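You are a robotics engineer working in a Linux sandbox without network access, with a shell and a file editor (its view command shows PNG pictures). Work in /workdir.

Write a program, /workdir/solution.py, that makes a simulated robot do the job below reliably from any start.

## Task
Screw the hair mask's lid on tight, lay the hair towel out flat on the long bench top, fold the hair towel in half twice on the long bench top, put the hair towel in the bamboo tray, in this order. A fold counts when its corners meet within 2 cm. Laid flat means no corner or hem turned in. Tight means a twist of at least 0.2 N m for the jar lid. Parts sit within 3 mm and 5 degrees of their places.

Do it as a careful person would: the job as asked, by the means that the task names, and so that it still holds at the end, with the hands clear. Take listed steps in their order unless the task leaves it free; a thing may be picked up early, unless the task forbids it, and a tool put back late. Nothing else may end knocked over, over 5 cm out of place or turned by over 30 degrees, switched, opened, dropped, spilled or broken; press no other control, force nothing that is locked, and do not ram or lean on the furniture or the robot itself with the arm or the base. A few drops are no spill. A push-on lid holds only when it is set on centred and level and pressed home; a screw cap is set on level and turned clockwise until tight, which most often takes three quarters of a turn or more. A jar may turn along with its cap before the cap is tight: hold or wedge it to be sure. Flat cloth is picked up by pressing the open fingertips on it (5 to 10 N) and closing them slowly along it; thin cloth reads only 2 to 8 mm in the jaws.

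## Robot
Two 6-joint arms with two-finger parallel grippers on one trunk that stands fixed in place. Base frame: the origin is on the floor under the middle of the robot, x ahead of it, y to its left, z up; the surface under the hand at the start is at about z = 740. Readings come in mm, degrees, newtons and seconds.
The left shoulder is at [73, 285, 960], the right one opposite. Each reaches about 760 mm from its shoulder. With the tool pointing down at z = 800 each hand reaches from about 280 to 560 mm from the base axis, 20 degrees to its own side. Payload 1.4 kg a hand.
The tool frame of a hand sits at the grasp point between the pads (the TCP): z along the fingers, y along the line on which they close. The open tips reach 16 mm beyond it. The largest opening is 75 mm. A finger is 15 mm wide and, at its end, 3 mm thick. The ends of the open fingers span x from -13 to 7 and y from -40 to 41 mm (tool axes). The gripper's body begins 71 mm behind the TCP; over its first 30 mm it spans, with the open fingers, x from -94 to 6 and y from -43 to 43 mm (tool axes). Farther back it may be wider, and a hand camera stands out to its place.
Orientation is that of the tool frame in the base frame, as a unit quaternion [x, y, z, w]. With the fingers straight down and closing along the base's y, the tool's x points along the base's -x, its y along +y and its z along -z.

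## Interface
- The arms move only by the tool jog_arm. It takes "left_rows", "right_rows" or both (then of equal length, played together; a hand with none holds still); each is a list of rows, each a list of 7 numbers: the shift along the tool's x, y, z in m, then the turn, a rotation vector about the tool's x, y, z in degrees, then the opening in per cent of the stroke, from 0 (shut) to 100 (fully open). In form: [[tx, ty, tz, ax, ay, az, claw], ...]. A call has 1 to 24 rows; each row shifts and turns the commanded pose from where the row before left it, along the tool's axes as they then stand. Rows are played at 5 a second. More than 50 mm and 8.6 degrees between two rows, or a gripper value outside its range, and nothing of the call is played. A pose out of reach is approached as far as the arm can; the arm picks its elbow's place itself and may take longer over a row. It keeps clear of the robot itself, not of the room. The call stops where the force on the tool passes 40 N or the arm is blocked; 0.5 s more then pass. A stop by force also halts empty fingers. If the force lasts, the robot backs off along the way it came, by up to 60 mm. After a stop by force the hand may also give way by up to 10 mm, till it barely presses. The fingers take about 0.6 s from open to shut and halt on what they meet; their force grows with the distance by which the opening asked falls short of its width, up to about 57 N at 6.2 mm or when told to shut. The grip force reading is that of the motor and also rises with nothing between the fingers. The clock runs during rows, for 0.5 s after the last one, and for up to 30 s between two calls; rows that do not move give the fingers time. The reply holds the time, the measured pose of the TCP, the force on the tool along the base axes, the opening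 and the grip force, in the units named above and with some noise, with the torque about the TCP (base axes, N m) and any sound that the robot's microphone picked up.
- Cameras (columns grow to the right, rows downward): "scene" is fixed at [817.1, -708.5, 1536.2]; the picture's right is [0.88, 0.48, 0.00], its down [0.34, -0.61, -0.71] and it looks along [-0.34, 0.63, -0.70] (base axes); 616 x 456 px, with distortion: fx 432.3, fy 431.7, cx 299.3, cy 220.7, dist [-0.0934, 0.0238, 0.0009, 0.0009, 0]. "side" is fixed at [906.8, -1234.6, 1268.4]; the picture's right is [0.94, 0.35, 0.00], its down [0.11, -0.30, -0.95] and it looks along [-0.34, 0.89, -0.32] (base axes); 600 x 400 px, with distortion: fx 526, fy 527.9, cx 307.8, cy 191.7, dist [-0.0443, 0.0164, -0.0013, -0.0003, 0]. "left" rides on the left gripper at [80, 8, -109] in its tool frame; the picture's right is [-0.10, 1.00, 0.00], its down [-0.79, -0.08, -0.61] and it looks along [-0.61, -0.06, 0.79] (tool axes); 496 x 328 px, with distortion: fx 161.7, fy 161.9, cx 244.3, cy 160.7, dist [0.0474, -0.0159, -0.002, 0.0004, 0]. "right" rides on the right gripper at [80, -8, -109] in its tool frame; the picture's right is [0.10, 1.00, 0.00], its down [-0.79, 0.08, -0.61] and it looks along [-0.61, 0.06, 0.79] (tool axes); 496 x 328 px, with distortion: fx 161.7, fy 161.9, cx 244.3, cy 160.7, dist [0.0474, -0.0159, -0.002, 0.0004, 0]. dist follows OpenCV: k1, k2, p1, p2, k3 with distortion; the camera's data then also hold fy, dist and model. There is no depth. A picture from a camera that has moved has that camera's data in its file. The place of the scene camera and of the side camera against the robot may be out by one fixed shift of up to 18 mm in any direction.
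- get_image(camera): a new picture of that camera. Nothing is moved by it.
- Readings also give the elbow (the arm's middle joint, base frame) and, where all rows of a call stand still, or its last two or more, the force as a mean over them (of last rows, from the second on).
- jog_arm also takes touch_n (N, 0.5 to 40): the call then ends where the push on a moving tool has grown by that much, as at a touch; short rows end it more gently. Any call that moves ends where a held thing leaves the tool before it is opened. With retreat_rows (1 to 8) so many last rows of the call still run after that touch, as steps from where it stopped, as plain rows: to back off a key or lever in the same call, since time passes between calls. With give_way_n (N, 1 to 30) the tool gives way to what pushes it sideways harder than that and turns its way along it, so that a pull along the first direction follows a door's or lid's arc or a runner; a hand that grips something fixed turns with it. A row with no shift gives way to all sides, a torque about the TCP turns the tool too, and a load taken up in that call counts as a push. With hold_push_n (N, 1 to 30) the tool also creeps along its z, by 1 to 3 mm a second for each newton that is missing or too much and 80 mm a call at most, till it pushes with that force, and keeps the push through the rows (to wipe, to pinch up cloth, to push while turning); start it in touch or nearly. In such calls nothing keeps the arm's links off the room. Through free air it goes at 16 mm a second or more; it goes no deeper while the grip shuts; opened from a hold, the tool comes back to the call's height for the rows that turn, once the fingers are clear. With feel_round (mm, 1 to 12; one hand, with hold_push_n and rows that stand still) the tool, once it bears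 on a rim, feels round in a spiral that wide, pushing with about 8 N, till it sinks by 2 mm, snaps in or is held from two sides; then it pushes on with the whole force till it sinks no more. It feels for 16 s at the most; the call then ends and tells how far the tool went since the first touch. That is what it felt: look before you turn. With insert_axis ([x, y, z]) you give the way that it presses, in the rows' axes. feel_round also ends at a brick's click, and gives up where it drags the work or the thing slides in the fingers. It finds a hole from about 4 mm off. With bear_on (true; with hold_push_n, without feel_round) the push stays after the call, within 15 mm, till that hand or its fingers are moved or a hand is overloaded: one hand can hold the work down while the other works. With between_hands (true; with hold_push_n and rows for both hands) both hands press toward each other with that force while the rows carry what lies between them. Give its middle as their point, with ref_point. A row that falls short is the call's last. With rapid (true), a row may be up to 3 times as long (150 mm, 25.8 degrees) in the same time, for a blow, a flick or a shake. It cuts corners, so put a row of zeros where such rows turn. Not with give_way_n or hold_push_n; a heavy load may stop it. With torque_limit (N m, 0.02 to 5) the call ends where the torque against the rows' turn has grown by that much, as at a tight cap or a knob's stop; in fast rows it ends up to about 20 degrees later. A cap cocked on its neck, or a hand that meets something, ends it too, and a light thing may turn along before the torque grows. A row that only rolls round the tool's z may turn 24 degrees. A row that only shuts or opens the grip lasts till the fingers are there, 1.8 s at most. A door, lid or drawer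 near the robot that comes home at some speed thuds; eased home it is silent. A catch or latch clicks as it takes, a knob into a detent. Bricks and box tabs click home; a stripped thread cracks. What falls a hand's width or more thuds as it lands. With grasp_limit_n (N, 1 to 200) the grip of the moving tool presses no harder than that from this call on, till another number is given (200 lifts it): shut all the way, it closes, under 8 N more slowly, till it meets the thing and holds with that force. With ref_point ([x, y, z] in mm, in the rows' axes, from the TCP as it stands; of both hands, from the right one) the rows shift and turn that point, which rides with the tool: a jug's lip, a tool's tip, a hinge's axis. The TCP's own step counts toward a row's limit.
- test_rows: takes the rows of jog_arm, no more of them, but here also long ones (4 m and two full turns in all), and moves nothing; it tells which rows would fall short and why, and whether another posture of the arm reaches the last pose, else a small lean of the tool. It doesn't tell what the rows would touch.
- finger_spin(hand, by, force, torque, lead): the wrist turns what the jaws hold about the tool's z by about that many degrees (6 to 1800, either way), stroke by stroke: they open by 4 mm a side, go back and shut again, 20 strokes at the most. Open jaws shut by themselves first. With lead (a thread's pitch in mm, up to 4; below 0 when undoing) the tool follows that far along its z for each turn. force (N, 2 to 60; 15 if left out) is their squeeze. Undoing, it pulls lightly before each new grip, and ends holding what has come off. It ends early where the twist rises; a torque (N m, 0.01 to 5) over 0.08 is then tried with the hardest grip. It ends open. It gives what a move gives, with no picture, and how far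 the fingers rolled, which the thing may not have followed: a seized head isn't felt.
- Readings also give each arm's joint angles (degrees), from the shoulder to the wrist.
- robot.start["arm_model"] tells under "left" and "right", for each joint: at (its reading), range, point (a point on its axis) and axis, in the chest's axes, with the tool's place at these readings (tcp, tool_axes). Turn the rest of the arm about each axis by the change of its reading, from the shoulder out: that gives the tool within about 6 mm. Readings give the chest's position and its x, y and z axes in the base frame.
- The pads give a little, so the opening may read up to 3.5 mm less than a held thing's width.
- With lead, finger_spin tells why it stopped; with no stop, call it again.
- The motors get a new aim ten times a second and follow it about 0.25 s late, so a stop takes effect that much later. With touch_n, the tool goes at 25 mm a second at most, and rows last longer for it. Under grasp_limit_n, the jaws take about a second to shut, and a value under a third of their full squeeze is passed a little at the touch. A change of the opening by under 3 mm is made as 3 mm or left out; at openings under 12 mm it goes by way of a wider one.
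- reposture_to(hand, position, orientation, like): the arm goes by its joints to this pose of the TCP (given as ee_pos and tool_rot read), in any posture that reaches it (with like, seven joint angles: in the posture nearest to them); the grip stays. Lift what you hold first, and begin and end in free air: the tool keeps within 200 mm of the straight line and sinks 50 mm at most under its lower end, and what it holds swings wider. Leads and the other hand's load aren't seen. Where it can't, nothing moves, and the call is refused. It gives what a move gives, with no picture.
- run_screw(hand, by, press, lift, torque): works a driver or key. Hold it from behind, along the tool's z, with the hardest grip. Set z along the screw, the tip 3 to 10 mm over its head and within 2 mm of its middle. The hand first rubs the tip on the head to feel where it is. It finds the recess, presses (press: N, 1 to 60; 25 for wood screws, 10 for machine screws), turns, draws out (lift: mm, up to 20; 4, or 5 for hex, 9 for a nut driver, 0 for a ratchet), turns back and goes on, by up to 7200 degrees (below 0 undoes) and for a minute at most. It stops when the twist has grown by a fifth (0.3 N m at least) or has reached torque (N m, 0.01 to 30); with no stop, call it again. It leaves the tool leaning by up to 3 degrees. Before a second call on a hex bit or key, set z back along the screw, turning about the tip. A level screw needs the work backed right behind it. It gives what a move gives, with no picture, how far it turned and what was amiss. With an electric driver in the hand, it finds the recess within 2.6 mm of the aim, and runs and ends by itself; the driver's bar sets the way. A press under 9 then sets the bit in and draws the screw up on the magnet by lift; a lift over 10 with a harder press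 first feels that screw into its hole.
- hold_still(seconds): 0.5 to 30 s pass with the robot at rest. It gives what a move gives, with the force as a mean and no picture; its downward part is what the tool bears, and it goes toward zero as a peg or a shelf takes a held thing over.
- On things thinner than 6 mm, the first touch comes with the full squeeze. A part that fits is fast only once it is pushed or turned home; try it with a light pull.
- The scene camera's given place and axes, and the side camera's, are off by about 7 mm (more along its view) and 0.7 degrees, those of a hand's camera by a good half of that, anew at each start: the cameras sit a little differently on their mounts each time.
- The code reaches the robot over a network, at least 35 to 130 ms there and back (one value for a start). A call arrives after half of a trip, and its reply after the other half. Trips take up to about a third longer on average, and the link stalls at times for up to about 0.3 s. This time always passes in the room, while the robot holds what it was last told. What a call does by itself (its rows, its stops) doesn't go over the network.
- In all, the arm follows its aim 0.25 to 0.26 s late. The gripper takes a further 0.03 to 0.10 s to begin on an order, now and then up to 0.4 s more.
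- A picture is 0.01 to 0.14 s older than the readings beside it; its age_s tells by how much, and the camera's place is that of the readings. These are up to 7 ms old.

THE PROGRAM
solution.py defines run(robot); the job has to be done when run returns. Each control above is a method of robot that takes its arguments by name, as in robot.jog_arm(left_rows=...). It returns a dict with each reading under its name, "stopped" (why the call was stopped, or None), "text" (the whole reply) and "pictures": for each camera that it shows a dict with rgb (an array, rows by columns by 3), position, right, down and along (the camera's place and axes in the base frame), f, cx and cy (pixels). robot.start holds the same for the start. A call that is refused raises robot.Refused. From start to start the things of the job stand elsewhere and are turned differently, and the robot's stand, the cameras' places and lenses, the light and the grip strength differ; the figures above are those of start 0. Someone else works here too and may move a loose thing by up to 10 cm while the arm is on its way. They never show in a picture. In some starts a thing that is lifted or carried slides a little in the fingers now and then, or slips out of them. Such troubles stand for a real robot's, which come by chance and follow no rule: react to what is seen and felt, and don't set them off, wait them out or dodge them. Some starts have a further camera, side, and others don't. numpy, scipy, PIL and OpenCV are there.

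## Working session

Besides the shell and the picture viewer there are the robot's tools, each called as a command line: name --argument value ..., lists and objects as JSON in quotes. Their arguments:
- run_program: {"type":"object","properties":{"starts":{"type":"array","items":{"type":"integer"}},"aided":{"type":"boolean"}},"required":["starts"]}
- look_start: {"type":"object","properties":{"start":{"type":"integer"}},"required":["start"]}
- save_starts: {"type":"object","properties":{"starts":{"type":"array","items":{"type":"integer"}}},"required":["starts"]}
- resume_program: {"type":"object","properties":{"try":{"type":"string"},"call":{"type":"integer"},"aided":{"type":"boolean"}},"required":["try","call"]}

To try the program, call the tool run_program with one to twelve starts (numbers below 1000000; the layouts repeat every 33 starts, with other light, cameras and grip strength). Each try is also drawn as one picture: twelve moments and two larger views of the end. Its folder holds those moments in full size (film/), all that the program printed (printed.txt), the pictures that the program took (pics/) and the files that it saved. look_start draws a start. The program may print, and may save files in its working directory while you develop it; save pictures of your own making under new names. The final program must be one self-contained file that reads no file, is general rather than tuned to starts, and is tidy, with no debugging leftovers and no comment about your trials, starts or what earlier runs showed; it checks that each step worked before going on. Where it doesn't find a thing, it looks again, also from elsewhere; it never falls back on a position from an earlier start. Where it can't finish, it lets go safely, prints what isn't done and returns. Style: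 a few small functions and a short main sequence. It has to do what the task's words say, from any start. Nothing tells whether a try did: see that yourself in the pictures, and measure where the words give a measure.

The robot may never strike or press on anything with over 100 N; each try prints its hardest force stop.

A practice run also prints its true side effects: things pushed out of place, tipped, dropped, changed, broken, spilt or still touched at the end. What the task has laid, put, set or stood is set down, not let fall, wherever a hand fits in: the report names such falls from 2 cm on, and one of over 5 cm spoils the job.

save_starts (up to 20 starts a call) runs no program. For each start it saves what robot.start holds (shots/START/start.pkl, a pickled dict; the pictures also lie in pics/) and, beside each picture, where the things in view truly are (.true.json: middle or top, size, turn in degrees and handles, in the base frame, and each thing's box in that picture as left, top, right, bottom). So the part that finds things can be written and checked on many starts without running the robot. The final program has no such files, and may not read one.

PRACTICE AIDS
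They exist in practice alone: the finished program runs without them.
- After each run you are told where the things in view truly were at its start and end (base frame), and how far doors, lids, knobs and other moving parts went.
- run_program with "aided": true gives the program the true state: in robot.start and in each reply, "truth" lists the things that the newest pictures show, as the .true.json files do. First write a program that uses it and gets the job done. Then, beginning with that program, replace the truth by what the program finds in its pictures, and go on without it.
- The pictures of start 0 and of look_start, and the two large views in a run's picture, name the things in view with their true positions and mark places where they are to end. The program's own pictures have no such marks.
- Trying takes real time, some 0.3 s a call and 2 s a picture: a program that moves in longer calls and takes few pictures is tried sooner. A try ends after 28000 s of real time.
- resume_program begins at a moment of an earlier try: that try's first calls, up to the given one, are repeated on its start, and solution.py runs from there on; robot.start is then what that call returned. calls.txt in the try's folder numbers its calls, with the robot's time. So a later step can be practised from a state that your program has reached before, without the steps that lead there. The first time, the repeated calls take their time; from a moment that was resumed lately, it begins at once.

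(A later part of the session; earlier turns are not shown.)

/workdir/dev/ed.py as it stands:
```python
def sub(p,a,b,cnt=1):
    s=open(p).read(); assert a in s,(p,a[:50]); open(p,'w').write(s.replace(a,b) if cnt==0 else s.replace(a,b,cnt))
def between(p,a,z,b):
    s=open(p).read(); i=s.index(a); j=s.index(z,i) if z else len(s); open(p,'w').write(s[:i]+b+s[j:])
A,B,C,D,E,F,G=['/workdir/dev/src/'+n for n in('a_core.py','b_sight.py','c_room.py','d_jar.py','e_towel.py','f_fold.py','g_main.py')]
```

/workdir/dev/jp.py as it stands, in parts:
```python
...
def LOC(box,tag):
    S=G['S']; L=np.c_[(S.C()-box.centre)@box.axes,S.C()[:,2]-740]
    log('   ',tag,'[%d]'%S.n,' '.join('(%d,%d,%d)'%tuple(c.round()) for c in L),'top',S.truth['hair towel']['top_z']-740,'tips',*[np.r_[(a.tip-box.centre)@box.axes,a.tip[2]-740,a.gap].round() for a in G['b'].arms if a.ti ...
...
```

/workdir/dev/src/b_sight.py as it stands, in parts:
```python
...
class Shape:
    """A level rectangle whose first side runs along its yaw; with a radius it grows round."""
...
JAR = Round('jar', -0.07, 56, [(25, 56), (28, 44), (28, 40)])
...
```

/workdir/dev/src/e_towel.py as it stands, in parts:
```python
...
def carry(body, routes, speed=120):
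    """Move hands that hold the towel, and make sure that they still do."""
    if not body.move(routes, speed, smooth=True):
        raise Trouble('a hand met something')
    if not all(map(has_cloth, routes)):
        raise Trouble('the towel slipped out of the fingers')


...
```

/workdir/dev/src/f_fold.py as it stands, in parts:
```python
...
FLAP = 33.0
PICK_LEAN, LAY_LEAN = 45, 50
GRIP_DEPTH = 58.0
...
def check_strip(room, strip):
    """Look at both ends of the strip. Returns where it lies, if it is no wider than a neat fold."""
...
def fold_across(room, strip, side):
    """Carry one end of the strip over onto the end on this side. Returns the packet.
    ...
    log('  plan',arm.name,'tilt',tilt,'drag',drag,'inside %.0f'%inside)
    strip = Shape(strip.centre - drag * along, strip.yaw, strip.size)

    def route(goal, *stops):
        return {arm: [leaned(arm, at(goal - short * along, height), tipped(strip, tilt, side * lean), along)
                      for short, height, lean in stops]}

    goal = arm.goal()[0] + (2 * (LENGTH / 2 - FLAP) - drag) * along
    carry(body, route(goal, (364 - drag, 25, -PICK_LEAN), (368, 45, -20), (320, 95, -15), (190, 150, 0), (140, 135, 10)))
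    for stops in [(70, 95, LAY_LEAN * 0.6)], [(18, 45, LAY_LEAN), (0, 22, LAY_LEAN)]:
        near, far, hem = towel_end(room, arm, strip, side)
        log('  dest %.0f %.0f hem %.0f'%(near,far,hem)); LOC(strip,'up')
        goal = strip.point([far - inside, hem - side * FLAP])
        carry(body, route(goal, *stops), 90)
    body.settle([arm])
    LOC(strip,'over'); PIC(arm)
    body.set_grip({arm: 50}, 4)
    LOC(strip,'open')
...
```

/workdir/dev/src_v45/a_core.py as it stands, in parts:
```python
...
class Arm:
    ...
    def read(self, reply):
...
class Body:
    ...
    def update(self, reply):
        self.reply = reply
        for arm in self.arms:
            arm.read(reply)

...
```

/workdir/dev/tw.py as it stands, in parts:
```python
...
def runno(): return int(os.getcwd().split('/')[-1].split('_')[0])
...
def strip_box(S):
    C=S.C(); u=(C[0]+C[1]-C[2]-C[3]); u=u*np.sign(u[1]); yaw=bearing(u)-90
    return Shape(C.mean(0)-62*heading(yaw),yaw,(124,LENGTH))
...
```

```bash
cd /workdir; tail -n +9 runs/053_start13/log.txt | cut -c1-200
```

```text
   STOP 17 stopped in row 4 (left hand): the held thing left the tool; the commanded pose i
    straddled [19] (63,207,6) (68,207,20) (60,-209,14) (66,-207,6) top 37.0 tips [ 14. 184.   2.   9.]
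    leaned [20] (62,165,38) (66,179,38) (60,-209,14) (66,-207,6) top 66.0 tips [ 16. 164.  54.   7.]
0 77.05128622363414
    dragged [21] (59,219,36) (62,232,35) (65,-176,14) (70,-175,6) top 62.0 tips [ 14. 219.  52.   7.]
    low [22] (61,237,6) (64,245,18) (65,-174,14) (71,-172,6) top 45.0 tips [ 16. 217.  14.   7.]
    free [24] (66,260,3) (74,259,8) (65,-175,14) (71,-172,6) top 19.0 tips [ 16. 242.  67.  60.]
  strip end left -69 66 hem 255 width 135
  strip end right -59 72 hem -174 width 131
    the first fold [27] (66,260,3) (74,259,8) (65,-175,14) (71,-172,6) top 19.0 tips [  3. 181. 147.  60.] [  14. -185.  143.   22.]
    PAIRS 01 8 23 6 | 03 432 12 434 | all 435 open 0.51
  end right -64 72 hem -215
    touch [36] (66,219,3) (74,218,8) (59,-215,14) (63,-213,6) top 19.0 tips [  20. -205.    6.   60.]
    down [37] (66,219,3) (74,218,8) (59,-215,14) (63,-213,6) top 19.0 tips [  20. -205.    5.   60.]
   STOP 41 stopped in row 4 (right hand): the held thing left the tool; the commanded pose 
    straddled [43] (68,205,3) (76,202,7) (56,-197,14) (50,-206,3) top 40.0 tips [  25. -184.    8.    5.]
  plan right tilt 15 drag 80 inside 47
  dest -56 79 hem 228
    up [45] (70,226,3) (78,222,7) (49,49,138) (41,38,135) top 165.0 tips [ 17.  57. 131.   5.]
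  dest -56 81 hem 228
    up [47] (70,226,3) (78,222,7) (63,121,98) (55,112,95) top 123.0 tips [ 30. 130.  90.   5.]
    over [52] (75,235,3) (82,232,7) (69,187,33) (60,180,35) top 56.0 tips [ 36. 195.  25.   5.]
    open [54] (74,234,3) (81,231,7) (72,223,45) (63,211,41) top 45.0 tips [ 35. 195.  22.  50.]
    risen [55] (74,234,3) (82,232,7) (76,239,20) (69,220,25) top 38.0 tips [ 32. 216.  69.  50.]
CHECK after the second fold [147.6 234. ] dent 11 at [ 2.6 13.7] -1.4
    after the second fold [57] (59,114,3) (67,113,7) (60,119,20) (53,100,25) top 38.0 tips [-29.  -5. 196.  50.]
    PAIRS 01 8 23 20 | 03 15 12 9 | all 20 open 0.27
```

```bash
cd /workdir; cat > solution.py <<'E'
import sys; sys.path.insert(0,'/workdir/dev')
from tw import *
V={54:dict(GRIP_DEPTH=52.,FLAP=33.,PICK_LEAN=30,LAY_LEAN=50,RISE=[(368,45,-20),(320,110,10),(270,190,60),(235,245,75),(190,200,70),(140,140,60)])}
@guard
def run(S,room,b):
    G['b']=b; room.places={JAR:np.array([250,-560,740.])}; room.slack=30
    v=V[runno()]; log(v); dv.__dict__.update(v)
    box=strip_box(S); box=Shape(box.centre,box.yaw,(131,436)); box=check_strip(room,box)
    p=fold_across(room,box,1)
E
python - <<'E'
import sys; sys.path.insert(0,'/workdir/dev')
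from ed import *
sub(F,"""    carry(body, route(goal, (364 - drag, 25, -PICK_LEAN), (368, 45, -20), (320, 95, -15), (190, 150, 0), (140, 135, 10)))""","""    carry(body, route(goal, (364 - drag, 25, -PICK_LEAN), *RISE[:-2]))
    LOC(strip,'high %.0f'%np.degrees(np.arcsin(-arm.tool[:,2]@along)))
    carry(body, route(goal, *RISE[-2:]))""")
sub(F,"[(70, 95, LAY_LEAN * 0.6)]","[(70, 95, LAY_LEAN)]")
E
```

```text
(no output)
```

resume_program --try "runs/051_start13" --call 133 --aided true

```text
start 13: the program ran to its end; ended at 235 s after 36 calls; force stops 0; side effects: none; picture: runs/054_start13/film.png
truly, at the start (base frame, mm): hair mask jar middle [363.0, -487.0, 768.0], turned 156.0 degrees; jar lid middle [368.0, -353.0, 753.0], turned -7.0 degrees; hair towel middle [632.0, -355.0, 760.0], its own corners [[559.0, -262.0, 743.0], [686.0, -261.0, 743.0], [757.0, -326.0, 752.0], [597.0, -461.0, 750.0]], 28% lying open; long bench top top [635.0, 135.0, 740.0], turned -90.0 degrees; towel basket top [472.0, 290.0, 745.0], turned -104.0 degrees; jar board middle [343.0, -277.0, 744.0], turned -111.0 degrees; bamboo tray middle [472.0, 290.0, 755.0], turned -104.0 degrees
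truly, at the end (base frame, mm): hair mask jar middle [363.0, -487.0, 768.0], turned 156.0 degrees; jar lid middle [368.0, -354.0, 753.0], turned -7.0 degrees; hair towel middle [479.0, -52.0, 753.0], its own corners [[503.0, 74.0, 743.0], [510.0, 69.0, 746.0], [510.0, 67.0, 754.0], [528.0, 38.0, 762.0]], 28% lying open; long bench top top [635.0, 135.0, 740.0], turned -90.0 degrees; towel basket top [472.0, 290.0, 745.0], turned -104.0 degrees; bamboo tray middle [472.0, 290.0, 755.0], turned -104.0 degrees; jar board middle [343.0, -277.0, 744.0], turned -111.0 degrees
```

```bash
cd /workdir; tail -n +7 runs/054_start13/log.txt | cut -c1-200
```

```text
    touch [14] (66,222,3) (73,218,6) (59,-214,14) (64,-211,5) top 23.0 tips [  24. -203.    9.   60.]
    down [15] (66,222,3) (73,218,6) (59,-214,14) (64,-211,5) top 23.0 tips [  23. -202.    8.   60.]
    straddled [20] (69,209,3) (75,203,6) (60,-210,35) (63,-207,15) top 35.0 tips [  26. -193.    8.    5.]
  plan right tilt 33 drag 40 inside 51
    high 53 [22] (68,232,3) (74,227,6) (59,-6,234) (66,-27,242) top 249.0 tips [ 29. -38. 235.   4.]
  dest -3 80 hem 235
    up [24] (68,232,3) (74,227,6) (57,81,144) (60,66,138) top 150.0 tips [ 25.  52. 138.   4.]
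  dest -52 83 hem 235
    up [26] (68,232,3) (74,227,6) (64,154,103) (69,139,88) top 106.0 tips [ 30. 130.  92.   4.]
    over [31] (67,245,3) (72,240,6) (72,225,40) (73,203,39) top 57.0 tips [ 37. 204.  25.   4.]
    open [33] (70,250,3) (75,245,7) (76,238,27) (85,210,22) top 40.0 tips [ 38. 204.  32.  50.]
    risen [34] (68,251,3) (73,244,6) (73,242,14) (84,210,22) top 40.0 tips [ 32. 225.  70.  50.]
CHECK after the second fold [154.9 236.8] dent 18 at [3.1 9.3] -0.7
    after the second fold [36] (50,125,3) (56,119,6) (56,117,14) (67,84,22) top 40.0 tips [-27.  -8. 193.  50.]
    PAIRS 01 9 23 34 | 03 44 12 2 | all 44 open 0.28
```

```bash
cd /workdir; python - <<'E'
import re
s=open('solution.py').read()
s=re.sub(r"V=\{.*\n","""V={55:dict(GRIP_DEPTH=52.,FLAP=33.,PICK_LEAN=12,LAY_LEAN=0,RISE=[(368,45,-10),(320,95,0),(190,150,0),(140,135,0)]),
56:dict(GRIP_DEPTH=52.,FLAP=33.,PICK_LEAN=12,LAY_LEAN=-25,RISE=[(368,45,-10),(320,95,-25),(190,150,-25),(140,135,-25)])}
""",s)
open('solution.py','w').write(s)
E
```

```text
(no output)
```

resume_program --try "runs/051_start13" --call 133 --aided true

```text
start 13: the program ran to its end; ended at 213 s after 23 calls; force stops 0; side effects: hair towel is still touched; picture: runs/055_start13/film.png
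truly, at the start (base frame, mm): hair mask jar middle [363.0, -487.0, 768.0], turned 156.0 degrees; jar lid middle [368.0, -353.0, 753.0], turned -7.0 degrees; hair towel middle [632.0, -355.0, 760.0], its own corners [[559.0, -262.0, 743.0], [686.0, -261.0, 743.0], [757.0, -326.0, 752.0], [597.0, -461.0, 750.0]], 28% lying open; long bench top top [635.0, 135.0, 740.0], turned -90.0 degrees; towel basket top [472.0, 290.0, 745.0], turned -104.0 degrees; jar board middle [343.0, -277.0, 744.0], turned -111.0 degrees; bamboo tray middle [472.0, 290.0, 755.0], turned -104.0 degrees
truly, at the end (base frame, mm): hair mask jar middle [363.0, -487.0, 768.0], turned 156.0 degrees; jar lid middle [368.0, -354.0, 753.0], turned -7.0 degrees; hair towel middle [494.0, -151.0, 748.0], its own corners [[504.0, 75.0, 743.0], [511.0, 70.0, 746.0], [578.0, -332.0, 751.0], [584.0, -327.0, 749.0]], 48% lying open; long bench top top [635.0, 135.0, 740.0], turned -90.0 degrees; towel basket top [472.0, 290.0, 745.0], turned -104.0 degrees; jar board middle [343.0, -277.0, 744.0], turned -111.0 degrees; bamboo tray middle [472.0, 290.0, 755.0], turned -104.0 degrees
```

resume_program --try "runs/051_start13" --call 133 --aided true

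```text
start 13: the program ran to its end; ended at 217 s after 22 calls; force stops 0; side effects: hair towel is still touched; picture: runs/056_start13/film.png
truly, at the start (base frame, mm): hair mask jar middle [363.0, -487.0, 768.0], turned 156.0 degrees; jar lid middle [368.0, -353.0, 753.0], turned -7.0 degrees; hair towel middle [632.0, -355.0, 760.0], its own corners [[559.0, -262.0, 743.0], [686.0, -261.0, 743.0], [757.0, -326.0, 752.0], [597.0, -461.0, 750.0]], 28% lying open; long bench top top [635.0, 135.0, 740.0], turned -90.0 degrees; towel basket top [472.0, 290.0, 745.0], turned -104.0 degrees; jar board middle [343.0, -277.0, 744.0], turned -111.0 degrees; bamboo tray middle [472.0, 290.0, 755.0], turned -104.0 degrees
truly, at the end (base frame, mm): hair mask jar middle [363.0, -487.0, 768.0], turned 156.0 degrees; jar lid middle [368.0, -354.0, 753.0], turned -7.0 degrees; hair towel middle [494.0, -151.0, 748.0], its own corners [[504.0, 75.0, 743.0], [511.0, 70.0, 746.0], [582.0, -330.0, 768.0], [589.0, -327.0, 758.0]], 48% lying open; long bench top top [635.0, 135.0, 740.0], turned -90.0 degrees; towel basket top [472.0, 290.0, 745.0], turned -104.0 degrees; jar board middle [343.0, -277.0, 744.0], turned -111.0 degrees; bamboo tray middle [472.0, 290.0, 755.0], turned -104.0 degrees
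```

```bash
cd /workdir; for r in 055 056; do tail -n +8 runs/${r}_start13/log.txt | grep -v dest | cut -c1-200; done
```

```text
    down [17] (67,222,3) (74,218,6) (58,-214,14) (64,-211,6) top 23.0 tips [  16. -205.    4.   60.]
   STOP 21 stopped in row 4 (right hand): the held thing left the tool; the commanded pose 
    straddled [23] (69,211,3) (75,205,6) (51,-202,11) (58,-198,9) top 34.0 tips [  19. -184.    6.    4.]
  plan right tilt 4 drag 40 inside 50
ERROR File "/workdir/dev/src/f_fold.py", line 237, in route m: [leaned(arm, at(goal - short * along, height), tipped(strip, tilt, side * lean), along) File "/workdir/dev/src/f_fold.py", line 19, in le
    down [17] (66,222,3) (73,217,6) (58,-214,14) (64,-211,6) top 23.0 tips [  17. -203.    4.   60.]
    straddled [22] (69,211,3) (75,205,6) (55,-201,28) (63,-200,18) top 37.0 tips [  20. -185.    6.    7.]
  plan right tilt 3 drag 0 inside 50
ERROR File "/workdir/dev/src/f_fold.py", line 237, in route m: [leaned(arm, at(goal - short * along, height), tipped(strip, tilt, side * lean), along) File "/workdir/dev/src/f_fold.py", line 19, in le
```

```bash
cd /workdir; wc -l dev/src/*.py; cat dev/src/a_core.py
```

```text
  338 dev/src/a_core.py
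  343 dev/src/b_sight.py
  114 dev/src/c_room.py
  256 dev/src/d_jar.py
  386 dev/src/e_towel.py
  311 dev/src/f_fold.py
   39 dev/src/g_main.py
 1787 total
"""Screw the hair mask's lid on, lay the towel flat, fold it twice and put it in the tray.

Lengths are in mm and angles in degrees, in the robot's base frame.
"""
import itertools
import re

import cv2
import numpy as np
from scipy.ndimage import map_coordinates
from scipy.optimize import least_squares
from scipy.spatial.transform import Rotation

BENCH_Z = 740.0
UP = np.array([0.0, 0.0, 1.0])


class Trouble(Exception):
    """A step cannot be carried out."""


# ------------------------------------------------------------------ geometry

def turn(axis, degrees):
    """Rotation matrix about the x (0), y (1) or z (2) axis."""
    c, s = np.cos(np.radians(degrees)), np.sin(np.radians(degrees))
    i, j = (axis + 1) % 3, (axis + 2) % 3
    m = np.eye(3)
    m[i, i], m[i, j], m[j, i], m[j, j] = c, -s, s, c
    return m


def rotation(vector):
    return Rotation.from_rotvec(vector, degrees=True).as_matrix()


def rotation_vector(matrix):
    return Rotation.from_matrix(matrix).as_rotvec(degrees=True)


def norm(v):
    return np.linalg.norm(v, axis=-1)


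def unit(v):
    return v / np.maximum(norm(v), 1e-9)[..., None]


def bearing(v):
    return np.degrees(np.arctan2(v[1], v[0]))


def heading(degrees):
    return turn(2, degrees)[:, 0]


def wrap(degrees, period=360):
    return (degrees + period / 2) % period - period / 2


def at(point, height):
    """The point at this height over the bench."""
    return np.array([point[0], point[1], BENCH_Z + height])


def flat(v):
    return np.array([v[0], v[1], 0.0])


# ---------------------------------------------------------------- kinematics

DOWN = np.diag([-1.0, 1.0, -1.0])
SHOULDER, UPPER_ARM, FOREARM, WRIST, ELBOW_BEND = 20.0, 264.0, 252.3, 73.9, 13.76
TOOL = np.array([44.0, 0.0, 166.4])
TIP = np.array([-3.0, 0.0, 16.0])
LOW = np.array([-140, -85, 24, -86, -84, -115])
HIGH = np.array([140, 112, 168, 86, 84, 115])
STIFFNESS = np.array([80, 80, 80, 10, 10, 10])
FRICTION = np.array([0.2, 0.55, 0.35, 0.25, 0.1, 0.33])


def wrist_turn(pitch, side, roll):
    return turn(1, -pitch) @ turn(0, side) @ turn(2, roll) @ DOWN


def chain(base, q):
    """Places and axes of the six joints, then the fingertips' place and the tool's axes."""
    plane = turn(2, q[0])
    shoulder = base + plane[:, 0] * SHOULDER
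    elbow = shoulder + plane @ turn(1, q[1])[:, 2] * UPPER_ARM
    wrist = elbow + plane @ turn(1, q[1] + q[2] - ELBOW_BEND)[:, 2] * FOREARM
    link = plane @ turn(1, q[1] + q[2] + q[3] - 180)
    centre = wrist - link[:, 2] * WRIST
    tool = link @ wrist_turn(0, q[4], q[5])
    places = np.array([base, shoulder, elbow, wrist, centre, centre])
    axes = np.array([UP, plane[:, 1], plane[:, 1], plane[:, 1], link[:, 0], -tool[:, 2]])
    return places, axes, centre + tool @ (TOOL + TIP), tool


def inverse(base, tip, tool):
    """Joint angles that put the fingertips there; beyond the reach the elbow is straight."""
    centre = tip - tool @ (TOOL + TIP) - base
    swing = bearing(centre)
    local = turn(2, -swing) @ tool
    side = np.degrees(np.arcsin(np.clip(local[1, 2], -1, 1)))
    pitch = np.degrees(np.arctan2(local[0, 2], -local[2, 2]))
    roll = bearing(wrist_turn(pitch, side, 0).T @ local @ [1, 0, 0] * [1, -1, 0])
    out = norm(centre[:2]) - SHOULDER - WRIST * np.sin(np.radians(pitch))
    up = centre[2] + WRIST * np.cos(np.radians(pitch))
    cosine = (out ** 2 + up ** 2 - UPPER_ARM ** 2 - FOREARM ** 2) / (2 * UPPER_ARM * FOREARM)
    bend = np.arccos(np.clip(cosine, -1, 1))
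    lean = np.degrees(np.arctan2(out, up)
                      - np.arctan2(FOREARM * np.sin(bend), UPPER_ARM + FOREARM * np.cos(bend)))
    elbow = np.degrees(bend) + ELBOW_BEND
    return np.array([swing, lean, elbow, 180 - pitch - lean - elbow, side, roll])


def leaning(yaw, tilt):
    """The tool pointing down and toward yaw, with both fingertips at one height."""
    return turn(2, yaw) @ turn(1, -tilt) @ DOWN


def yaw_of(tool):
    return bearing(tool[:, 1]) - 90


def tilt_of(tool):
    return np.degrees(np.arccos(np.clip(-tool[2, 2], -1, 1)))


class Arm:
    """One arm. Its poses are those of the point between the fingertips, as they truly are."""

    def __init__(self, name):
        self.name = name
        self.sign = 1 if name == 'left' else -1
        self.base = np.array([60.0, 300.0 * self.sign, 960.0])
        self.offset = np.zeros(6)
        self.grip = 75.0

    def read(self, reply):
        tool = Rotation.from_quat(reply[self.name + '_tool_rot']).as_matrix()
        self.read_pose = np.array(reply[self.name + '_ee_pos']), tool
        self.q = inverse(self.base, self.read_pose[0] + tool @ TIP, tool) + self.offset
        self.tip, self.tool = chain(self.base, self.q)[2:]
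        self.gap = reply[self.name + '_finger_gap']
        self.force = np.array(reply[self.name + '_contact_force'])
        self.torque = np.array(reply[self.name + '_wrist_torque'])

    def rest(self):
        """Take the measured pose as the commanded one."""
        self.sent, self.aim, self.trim = self.read_pose, self.q, np.zeros(6)

    def goal(self):
        return chain(self.base, self.aim)[2:]

    def leeway(self, q):
        """Degrees to the nearest joint limit."""
        return min((q - self.offset - LOW).min(), (HIGH - q + self.offset).min())

    def reaches(self, tip, tool, margin=2.0):
        return self.leeway(inverse(self.base, tip, tool)) > margin

    def pose(self, tip, pitch=0, roll=0, yaw=None, lift=0, side=0):
        """The pose with the pitch nearest to the one asked that is in reach, also when lifted."""
        for tilt in sorted(range(-20, 130), key=lambda other: abs(other - pitch)):
            tool = self.posed(tip, tilt, side, roll) if yaw is None else leaning(yaw, tilt)
            if self.reaches(tip, tool) and (not lift or self.reaches(tip + lift * UP, tool)):
                return tip, tool
        raise Trouble('the %s hand cannot reach %s' % (self.name, tip.round()))

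    def shifted(self, shift):
        """The aim moved by this much, with the wrist as it is where the reach allows."""
        return self.pose(self.goal()[0] + shift, round(180 - self.aim[1:4].sum()), self.aim[5], side=self.aim[4])

    def posed(self, tip, pitch, side=0.0, roll=0.0):
        """The tool's axes for wrist angles given against the arm's own plane."""
        wrist = wrist_turn(pitch, side, roll)
        way = (tip - self.base)[:2]
        skew = np.clip((wrist @ (TOOL + TIP))[1] / norm(way), -1, 1)
        return turn(2, bearing(way) - np.degrees(np.arcsin(skew))) @ wrist

    def line(self, start, end, shares):
        """Joint angles along the straight line between two postures."""
        tips = [chain(self.base, q)[2] for q in (start, end)]
        wrists = [np.array([180 - q[1:4].sum(), q[4], q[5]]) for q in (start, end)]
        path = []
        for share in shares:
            tip = tips[0] + share * (tips[1] - tips[0])
            wrist = wrists[0] + share * (wrists[1] - wrists[0])
            for extra in range(0, 60, 2):
                q = inverse(self.base, tip, self.posed(tip, *(wrist + [extra, 0, 0])))
                if self.leeway(q) > min(0, self.leeway(start), self.leeway(end)) - 0.5:
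                    break
            else:
                q = start + share * (end - start)
            path.append(q)
        return path

    def pushing(self, q, force):
        """How far the soft joints must be told beyond q to push with this force."""
        places, axes, tip, _ = chain(self.base, q)
        torques = np.cross(axes, (tip - places) / 1000) @ force
        return np.degrees(torques / STIFFNESS)

    def row(self, q, grip):
        """The row that takes the commanded pose to these joint angles."""
        tip, tool = chain(self.base, np.clip(q - self.offset, LOW - 2, HIGH + 2))[2:]
        place, (last_place, last_tool) = tip - tool @ TIP, self.sent
        shift, spin = last_tool.T @ (place - last_place), rotation_vector(last_tool.T @ tool)
        shift, spin = shift / max(1, norm(shift) / 49.5), spin / max(1, norm(spin) / 8.5)
        self.sent = last_place + last_tool @ shift, last_tool @ rotation(spin)
        return [*map(float, shift / 1000), *map(float, spin), float(np.clip(grip / 0.75, 0, 100))]


# -------------------------------------------------------------------- motion

class Body:
    """Both arms, moved together."""

    def __init__(self, robot):
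        self.robot = robot
        self.left, self.right = self.arms = Arm('left'), Arm('right')
        self.update(robot.start)
        for arm in self.arms:
            arm.rest()
            arm.grip = arm.gap if arm.gap > 15 else 0.0

    def other(self, arm):
        return self.left if arm is self.right else self.right

    def update(self, reply):
        self.reply = reply
        for arm in self.arms:
            arm.read(reply)

    def play(self, paths, **options):
        """Run lists of (joint angles, opening), one for each arm. True if nothing stopped it."""
        first = setbacks = 0
        while first < len(next(iter(paths.values()))):
            steps = {arm: [(arm.row(*step), arm.sent) for step in path[first:first + 24]]
                     for arm, path in paths.items()}
            self.update(self.robot.jog_arm(**options, **{
                arm.name + '_rows': [row for row, _ in steps[arm]] for arm in paths}))
            why = self.reply['stopped']
            short = dict(re.findall(r'(\w+) hand out of reach[^:]*: row (\d+)', self.reply['text']))
            if why and 'left the tool' not in why:
                for arm in paths:
                    arm.rest()
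                return False
            done = 24
            if why or short:
                # Thin cloth can read as lost while it is held, so the rest is played too.
                done = int(re.search(r'row (\d+)', why).group(1) if why else min(short.values(), key=int))
                setbacks += 1
                for arm in paths:
                    arm.sent = arm.read_pose if why or arm.name in short else steps[arm][done - 1][1]
            if setbacks > 8:
                for arm in paths:
                    arm.rest()
                raise Trouble('the arms cannot follow their way')
            first += max(1, done - bool(why))
        return True

    def allows(self, arm, tip, tool):
        """Whether the arm keeps clear of the robot itself in this pose."""
        tip, tool = chain(arm.base, inverse(arm.base, tip, tool) - arm.offset)[2:]
        place, axes = arm.sent
        row = [*axes.T @ (tip - tool @ TIP - place) / 1000, *rotation_vector(axes.T @ tool), 100]
        return 'would meet' not in self.robot.test_rows(**{arm.name + '_rows': [list(map(float, row))]})['text']

    def move(self, routes, speed=200.0, smooth=False, push=0.0, spin=37.5, opening=None, rows=1, **options):
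        """Take each arm along its route: a pose (tip, tool or None), or a list of poses."""
        legs = {}
        for arm, route in routes.items():
            stops = [arm.aim]
            for tip, tool in route if isinstance(route, list) else [route]:
                tool = chain(arm.base, stops[-1])[3] if tool is None else tool
                stops.append(inverse(arm.base, tip, tool))
                if arm.leeway(stops[-1]) < -3:
                    raise Trouble('the %s hand cannot reach %s' % (arm.name, tip.round()))
            legs[arm] = list(zip(stops, stops[1:]))
        lengths = np.max([[self.rows_needed(arm, *leg, speed, spin) for leg in legs[arm]]
                          for arm in legs], axis=0) + 1e-6
        count = max(rows, int(np.ceil(lengths.sum() * (1.5 if smooth else 1))))
        times = np.arange(1, count + 1) / count
        if smooth:
            times = times ** 2 * (3 - 2 * times)
        progress = np.interp(times * lengths.sum(), np.r_[0, lengths.cumsum()],
                             np.arange(len(lengths) + 1))
        paths = {}
        for arm in legs:
            paths[arm] = []
            grips = np.linspace(arm.grip, arm.grip if opening is None else opening, count + 1)[1:]
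            for along, arm.grip in zip(progress, grips):
                leg = min(int(along), len(lengths) - 1)
                q = arm.line(*legs[arm][leg], [along - leg])[0]
                moving = abs(q - arm.aim) > 0.03
                arm.trim = np.where(moving, FRICTION * np.sign(q - arm.aim), arm.trim)
                arm.aim = q
                paths[arm].append((q + arm.trim + arm.pushing(q, -push * UP), arm.grip))
        return self.play(paths, **options)

    @staticmethod
    def rows_needed(arm, start, end, speed, spin):
        poses = [chain(arm.base, q)[2:] for q in arm.line(start, end, np.linspace(0, 1, 5))]
        angle = 4 * max(norm(rotation_vector(a[1].T @ b[1])) for a, b in zip(poses, poses[1:]))
        return 5 * max(norm(poses[-1][0] - poses[0][0]) / speed, angle / spin)

    def settle(self, arms, within=1.5):
        """Creep on against the joints' friction till the readings agree with the aim."""
        for _ in range(4):
            late = [arm for arm in arms if norm(arm.goal()[0] - arm.tip) > within]
            if not late:
                return
            for arm in late:
                miss = arm.aim - arm.q
                held = arm.trim + miss
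                loose = FRICTION * np.sign(miss) * 0.8
                fresh = np.where(held * miss > loose * miss, held, loose)
                arm.trim = np.clip(np.where(abs(miss) > 0.08, fresh, arm.trim), -1.5, 1.5)
            self.play({arm: [(arm.aim + arm.trim, arm.grip)] for arm in late})

    def set_grip(self, openings, rows=1, push=0.0, **options):
        """Open or shut the fingers over so many rows, pushing down with this force."""
        paths = {}
        for arm, opening in openings.items():
            q = arm.aim + arm.trim + arm.pushing(arm.aim, -push * UP)
            paths[arm] = [(q, g) for g in np.linspace(arm.grip, opening, rows + 1)[1:]]
            arm.grip = opening
        return self.play(paths, **options)

    def press(self, arms, force):
        """Bear down with this force, without any other motion."""
        self.set_grip({arm: arm.grip for arm in arms}, 2, force)

    def wait(self, seconds):
        self.update(self.robot.hold_still(seconds=seconds))
```

```bash
cd /workdir; cat dev/src/f_fold.py; cat solution.py
```

```text
# ----------------------------------------------------------------- the folds

INSET = 13.0
FLAP = 33.0
PICK_LEAN, LAY_LEAN = 45, 50
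GRIP_DEPTH = 58.0
STRIP_WIDTH = 131.0
PACKET = np.array([156.0, 244.0])


def leaned(arm, point, tool, toward, least=0):
    """The pose with the fingers swung toward this side by the least angle that the arm reaches."""
    for lean in range(least, least + 76, 2):
        swung = rotation(lean * np.cross(toward, UP)) @ tool
        if arm.reaches(point, swung):
            return point, swung
    raise Trouble('the %s hand cannot reach %s' % (arm.name, point.round()))


def towel_end(room, arm, box, side):
    """The near edge, the far edge and the hem at one end of the box, in its axes, as the hand sees them."""
    folded = box.size[0] < 0.75 * WIDTH
    patch = Patch(room, [room.look(arm.name)], box.point([0, side * box.size[1] / 2]), 220, 8 if folded else 4)
    across, along = ((patch.points - box.centre) @ box.axes * [1, side]).T
    if len(along) < 300:
        raise Trouble('the towel is not where it was laid')
    near, far = np.percentile(across[along > np.percentile(along, 99.5) - 40], [0.3, 99.7])
    lines = np.linspace(far - 50 if folded else near, far, 11)[1:-1]
    hem = np.median([along[abs(across - line) < 3].max(initial=0) for line in lines])
    if folded:
        far = across[abs(along - hem + 15) < 10].max(initial=far - 20)
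    return near, far, side * hem


def jaws_lengthwise(arm, box):
    """The tilt and the yaw for a pinch at the middle of the hand's short hem, with the jaws along that hem."""
    point = box.point([0, arm.sign * (LENGTH / 2 - INSET)])
    choices = [(least_tilt(arm, point, yaw), yaw) for yaw in (box.yaw - 90, box.yaw + 90)]
    return min(choices, key=lambda choice: choice[0] + abs(wrap(choice[1] - bearing(point - arm.base))) / 10)


def draw_nearer(room, box):
    """Pull the flat towel toward the robot, if the middles of its short hems are hard to reach."""
    body = room.body
    for way in range(0, 71, 5):
        nearer = Shape(box.point([-way, 0]), box.yaw, box.size)
        if max(jaws_lengthwise(arm, nearer)[0] for arm in body.arms) <= 20:
            break
    if not way:
        return box
    log('draw nearer',way)
    hem, shift = Shape(box.point([-WIDTH / 2, 0]), box.yaw), -(way + 12) * box.axes[:, 0]
    if take_hem(room, hem, -1):
        carry(body, {arm: [arm.shifted(share * shift + 12 * UP) for share in (0.3, 1)] for arm in body.arms}, 60)
    release(body, {arm: -inward(arm, hem) for arm in body.arms}, JAWS)
    TW('drawn')
    return Shape(box.centre + shift, box.yaw, box.size)


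def strip_place(room, box):
    """Where the towel is to lie after its first fold: near, and with room for a hand at either end."""
    things = (room.tray.outline(20)[0], 45), (room.board.outline(12)[0], 15), (room.places[JAR][None], 90)

    def cost(strip):
        total = norm(strip.centre - box.point([-55, 0])) + 2 * abs(strip.yaw - box.yaw)
        total += sum(6 * max(gap - strip.outside(points).min(), 0) for points, gap in things)
        for arm in room.body.arms:
            end = strip.point([-WIDTH / 4, arm.sign * LENGTH / 2])
            total += 4 * max(345 - end[0], 0) + 3 * max(norm(flat(end - arm.base)) - 440, 0)
        return total

    return min((Shape(box.point([x, y]), box.yaw + turned, (WIDTH / 2, LENGTH))
                for x in range(-105, 41, 10) for y in range(-60, 61, 10) for turned in range(-15, 16, 5)), key=cost)


def pinch_midline(room, box, inset):
    """Pinch the middle of each short hem. The fingers close once the camera shows as much cloth on both sides."""
    body, ahead, still = room.body, box.axes[:, 0], np.zeros(3)
    places = {arm: (box.point([0, arm.sign * (LENGTH / 2 - inset)]), jaws_lengthwise(arm, box)[1], still)
              for arm in body.arms}
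    for arm in body.arms:
        arm.grip = 40
    body.move({arm: over(arm, place, 40) for arm, place in places.items()})
    for arm in body.arms:
        near, far, hem = towel_end(room, arm, box, arm.sign)
        places[arm] = box.point([(near + far) / 2 + 6, hem - arm.sign * inset]), *places[arm][1:]
    astray = list(body.arms)
    for attempt in range(4):
        touch(body, {arm: places[arm] for arm in astray}, 40)
        for arm in list(astray):
            near, far, hem = towel_end(room, arm, box, arm.sign)
            miss = (near + far) / 2 + 5.5 - (arm.tip - box.centre) @ ahead
            log('  touch',arm.name,'%.0f %.0f hem %.0f'%(near,far,hem),'miss %.1f'%miss)
            if abs(miss) < 2.5 + attempt:
                astray.remove(arm)
            else:
                places[arm] = places[arm][0] + np.clip(miss, -10, 10) * ahead, *places[arm][1:]
        if not astray:
            break
        body.move({arm: arm.shifted(20 * UP) for arm in astray})
    if not astray and gather(body, places):
        return True
    release(body, {arm: still for arm in body.arms}, 40)
    return False


def check_strip(room, strip):
    """Look at both ends of the strip. Returns where it lies, if it is no wider than a neat fold."""
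    body, corners = room.body, []
    body.move({arm: view(arm, strip.point([0, arm.sign * (LENGTH / 2 - 30)]), 150) for arm in body.arms})
    for arm in body.arms:
        near, far, hem = towel_end(room, arm, strip, arm.sign)
        log('  strip end',arm.name,'%.0f %.0f hem %.0f width %.0f'%(near,far,hem,far-near))
        if not -12 < far - near - STRIP_WIDTH < 11 + room.slack:
            LOC(strip,'the first fold'); PAIRS(strip)
            raise Trouble('the corners do not meet after the first fold')
        corners.append(strip.point([far - WIDTH / 4, hem]))
    LOC(strip,'the first fold'); PAIRS(strip)
    return Shape(np.mean(corners, 0), bearing(corners[0] - corners[1]) - 90, strip.size)


def check_packet(room, picture, expected, when):
    """The rectangle of the towel folded twice, if its layers lie on one another."""
    box, dent = outline(room, [picture], expected)
    log('CHECK',when,box.size,'dent %.0f'%dent,'at',(box.centre-expected.centre)@expected.axes,'%.1f'%(box.yaw-expected.yaw)); LOC(expected,when); PAIRS(box)
    if dent > 35 or any(box.size > PACKET + room.slack) or any(box.size < PACKET - 40):
        raise Trouble('the corners do not meet ' + when)
    return box


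def fold_lengthwise(room, box):
    """Lift the towel by its midline and lay it down so that both halves trail. Returns the strip."""
    body, strip = room.body, strip_place(room, box)
    box = draw_nearer(room, box)
    if not any(pinch_midline(room, box, INSET + deeper) for deeper in (0, 6, 12)):
        raise Trouble('the towel could not be pinched at its middle')
    LOC(box,'pinched')
    half = (body.left.tip - body.right.tip) @ box.axes[:, 1] / 2 + 3
    start = Shape((body.left.tip + body.right.tip) / 2, box.yaw)
    crease = Shape(strip.point([-WIDTH / 4, 0]), strip.yaw)
    tools = {arm: turn(2, -box.yaw) @ arm.goal()[1] for arm in body.arms}

    def routes(*stops):
        return {arm: [leaned(arm, at(line.point([x, half * arm.sign]), height), turn(2, line.yaw) @ tools[arm],
                             line.axes[:, 0], lean) for line, x, height, lean in stops] for arm in body.arms}

    carry(body, routes((start, 0, 50, 0), (start, 20, 150, 15), (crease, 210, 150, 25)))
    LOC(box,'up')
    body.move(routes((crease, 200, 132, 25), (crease, 100, 100, 40)), speed=100)
    body.move(routes((crease, 60, 70, 45), (crease, 20, 25, 45), (crease, 0, 16, 45)), speed=100)
    body.settle(body.arms)
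    LOC(box,'over')
    body.set_grip({arm: 22 for arm in body.arms}, 4)
    body.move({arm: (arm.goal()[0] - 55 * arm.goal()[1][:, 2], None) for arm in body.arms}, speed=100)
    return check_strip(room, strip)


def tipped(box, tilt, lean):
    """The tool with its jaws along the box, and its top leaning toward the box's left end."""
    return rotation(-lean * box.axes[:, 0]) @ leaning(box.yaw, tilt)


def sweep(arm, box, side, pin, least, thickness, most):
    """Poses for jaws that close with one finger on the pin, atop the layers, and the other on the bench beyond."""
    for tilt in range(least, 46):
        poses = []
        for gap, height in (arm.grip, 45), (arm.grip, 24), (arm.grip, 0), (50, 0), (32, 0), (18, 0), (thickness + 4, 0):
            tool = tipped(box, tilt, side * min(np.degrees(np.arcsin((thickness + 1.5) / gap)), most))
            poses.append((at(pin, thickness + height + 8 * np.sin(np.radians(tilt))) + side * gap / 2 * tool[:, 1], tool))
        if all(arm.reaches(*pose) for pose in poses):
            return poses, tilt
    raise Trouble('the %s hand cannot reach the towel' % arm.name)


def straddle(room, arm, box, side, least, depth, thickness, most):
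    """Grip all the layers at one end of the box: one finger pins them while the other sweeps their hems up.

    Returns the hand's tilt, which is the least one or more, and its distance from the far edge.
    """
    body, outward = room.body, side * box.axes[:, 1]
    end = box.point([box.size[0] / 2 - GRIP_DEPTH, side * box.size[1] / 2])
    arm.grip = min(depth + 18, 75)
    for _ in range(4):
        tilt = sweep(arm, box, side, end - depth * outward, least, thickness, most)[1]
        body.move({arm: arm.pose(at(end - 10 * outward - 35 * box.axes[:, 0], 75), tilt, yaw=box.yaw)})
        near, far, hem = towel_end(room, arm, box, side)
        last, end = end, box.point([far - GRIP_DEPTH, hem])
        log('  end',arm.name,'%.0f %.0f hem %.0f'%(near,far,hem))
        if norm(end - last) < 25:
            break
    poses, tilt = sweep(arm, box, side, end - depth * outward, least, thickness, most)
    body.move({arm: poses[:2]}, speed=120)
    body.settle([arm], 2.0)
    body.move({arm: poses[2]}, speed=25)
    LOC(box,'touch')
    body.press([arm], 6)
    LOC(box,'down')
    for pose, opening in zip(poses[3:], (50, 32, 18, thickness + 8)):
        body.move({arm: pose}, push=6, opening=opening, rows=4)
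    body.set_grip({arm: 0}, 3, 5)
    LOC(box,'straddled')
    return tilt, far - (arm.tip - box.centre) @ box.axes[:, 0]


def fold_plan(room, strip, side):
    """The hand for the second fold, its tilt, and how far it first drags the strip to get the other end in reach."""
    def place(along, height):
        return at(strip.point([WIDTH / 4 - GRIP_DEPTH, side * along]), height)

    carrier, plans = room.nearest(room.tray.centre), []
    for arm, drag in itertools.product(room.body.arms, range(0, 161, 20)):
        stops = (-185, 5, -PICK_LEAN), (-185 - drag, 45, 0), (200 - drag, 22, LAY_LEAN)
        tilt = next((tilt for tilt in range(41) if all(
            arm.reaches(place(along, height), tipped(strip, tilt, side * lean)) for along, height, lean in stops)), np.inf)
        plans.append((tilt + least_tilt(carrier, place(190 - drag, 0), strip.yaw) + drag / 20, arm, tilt, drag))
    cost, *plan = min(plans, key=lambda plan: plan[0])
    if cost == np.inf:
        raise Trouble('no hand reaches both ends of the towel')
    return plan


def fold_across(room, strip, side):
    """Carry one end of the strip over onto the end on this side. Returns the packet.

    The hand leans outward at both ends: cloth that is bent at the fingertips would have its layers shifted.
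    """
    body, along = room.body, side * strip.axes[:, 1]
    arm, tilt, drag = fold_plan(room, strip, side)
    body.move({body.other(arm): parked(body.other(arm))})
    tilt, inside = straddle(room, arm, strip, -side, tilt, FLAP + 9, 5, PICK_LEAN)
    log('  plan',arm.name,'tilt',tilt,'drag',drag,'inside %.0f'%inside)
    strip = Shape(strip.centre - drag * along, strip.yaw, strip.size)

    def route(goal, *stops):
        return {arm: [leaned(arm, at(goal - short * along, height), tipped(strip, tilt, side * lean), along)
                      for short, height, lean in stops]}

    goal = arm.goal()[0] + (2 * (LENGTH / 2 - FLAP) - drag) * along
    carry(body, route(goal, (364 - drag, 25, -PICK_LEAN), *RISE[:-2]))
    LOC(strip,'high %.0f'%np.degrees(np.arcsin(-arm.tool[:,2]@along)))
    carry(body, route(goal, *RISE[-2:]))
    for stops in [(70, 95, LAY_LEAN)], [(18, 45, LAY_LEAN), (0, 22, LAY_LEAN)]:
        near, far, hem = towel_end(room, arm, strip, side)
        log('  dest %.0f %.0f hem %.0f'%(near,far,hem)); LOC(strip,'up')
        goal = strip.point([far - inside, hem - side * FLAP])
        carry(body, route(goal, *stops), 90)
    body.settle([arm])
    LOC(strip,'over'); PIC(arm)
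    body.set_grip({arm: 50}, 4)
    LOC(strip,'open')
    body.move(route(goal, (-5, 45, LAY_LEAN), (-20, 75, LAY_LEAN)), speed=80)
    LOC(strip,'risen')
    expected = Shape(strip.point([far - WIDTH / 4, hem - side * LENGTH / 4]), strip.yaw, (WIDTH / 2, LENGTH / 2))
    body.move({arm: view(arm, expected.centre, 200)})
    return check_packet(room, room.look(arm.name), expected, 'after the second fold')


def within_roll(arm, point, tool):
    """The tool turned about the upright, as far as is needed for the wrist's roll at this point."""
    roll = wrap(yaw_of(tool) - bearing(point - arm.base))
    return turn(2, np.clip(roll, -105, 105) - roll) @ tool


def tray_way(room, arm, tool, outward):
    """The poses that draw the hanging packet down into the tray, its open end outward, and where it then lies."""
    tray, choices = room.tray, []
    axis = bearing(tray.centre - arm.base) + wrap(tray.yaw - bearing(tray.centre - arm.base), 180)
    stops = (-124, 235), (-124, 187), (-69, 160), (1, 95), (41, 36), (56, 20), (83, 20), (83, 110)
    for turned, shift in itertools.product(range(-12, 13, 4), range(-20, 21, 10)):
        ahead = heading(axis + turned)
        held = turn(2, axis + turned - bearing(outward)) @ tool
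        centre = tray.centre + shift * heading(axis)
        points = [at(centre + x * ahead, height) for x, height in stops]
        try:
            poses = [leaned(arm, point, within_roll(arm, point, held), ahead) for point in points]
        except Trouble:
            continue
        cost = (abs(turned) + abs(shift) / 3 + max(240 - norm(flat(points[0] - arm.base)), 0)
                + norm(rotation_vector(poses[-2][1] @ held.T)) / 2)
        choices.append((cost, poses, Shape(centre, axis + turned - 90, (WIDTH / 2, LENGTH / 2))))
    if not choices:
        raise Trouble('the tray is out of reach')
    return min(choices, key=lambda choice: choice[0])[1:]


def put_in_tray(room, packet, side):
    """Lift the packet by its open end and lay it in the tray."""
    body, outward = room.body, side * packet.axes[:, 1]
    arm = room.nearest(room.tray.centre)
    body.move({body.other(arm): parked(body.other(arm)), arm: view(arm, room.tray.centre, 220)})
    room.follow_tray(room.look(arm.name))
    straddle(room, arm, packet, side, 0, 62, 10, 30)
    start, tool = arm.goal()
    carry(body, {arm: [leaned(arm, at(start - back * outward, height), tool, unit(flat(start - arm.base)))
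                       for back, height in ((2, 30), (16, 120), (36, 235))]})
    LOC(packet,'up')
    carry(body, {arm: tray_way(room, arm, tool, outward)[0][0]})
    room.follow_tray(room.look(arm.name))
    poses, place = tray_way(room, arm, tool, outward)
    LOC(place,'above')
    carry(body, {arm: poses[:-2]}, 100)
    body.settle([arm])
    LOC(place,'over')
    body.move({arm: poses[-2]}, opening=70, rows=8)
    body.move({arm: [poses[-1], view(arm, place.centre, 200)]}, speed=120)
    picture = room.look(arm.name)
    room.follow_tray(picture)
    if room.tray.outside(check_packet(room, picture, place, 'in the tray').outline(8)[0]).max() > 0:
        raise Trouble('the towel hangs over the rim of the tray')
import sys; sys.path.insert(0,'/workdir/dev')
from tw import *
V={55:dict(GRIP_DEPTH=52.,FLAP=33.,PICK_LEAN=12,LAY_LEAN=0,RISE=[(368,45,-10),(320,95,0),(190,150,0),(140,135,0)]),
56:dict(GRIP_DEPTH=52.,FLAP=33.,PICK_LEAN=12,LAY_LEAN=-25,RISE=[(368,45,-10),(320,95,-25),(190,150,-25),(140,135,-25)])}
@guard
def run(S,room,b):
    G['b']=b; room.places={JAR:np.array([250,-560,740.])}; room.slack=30
    v=V[runno()]; log(v); dv.__dict__.update(v)
    box=strip_box(S); box=Shape(box.centre,box.yaw,(131,436)); box=check_strip(room,box)
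    p=fold_across(room,box,1)
```

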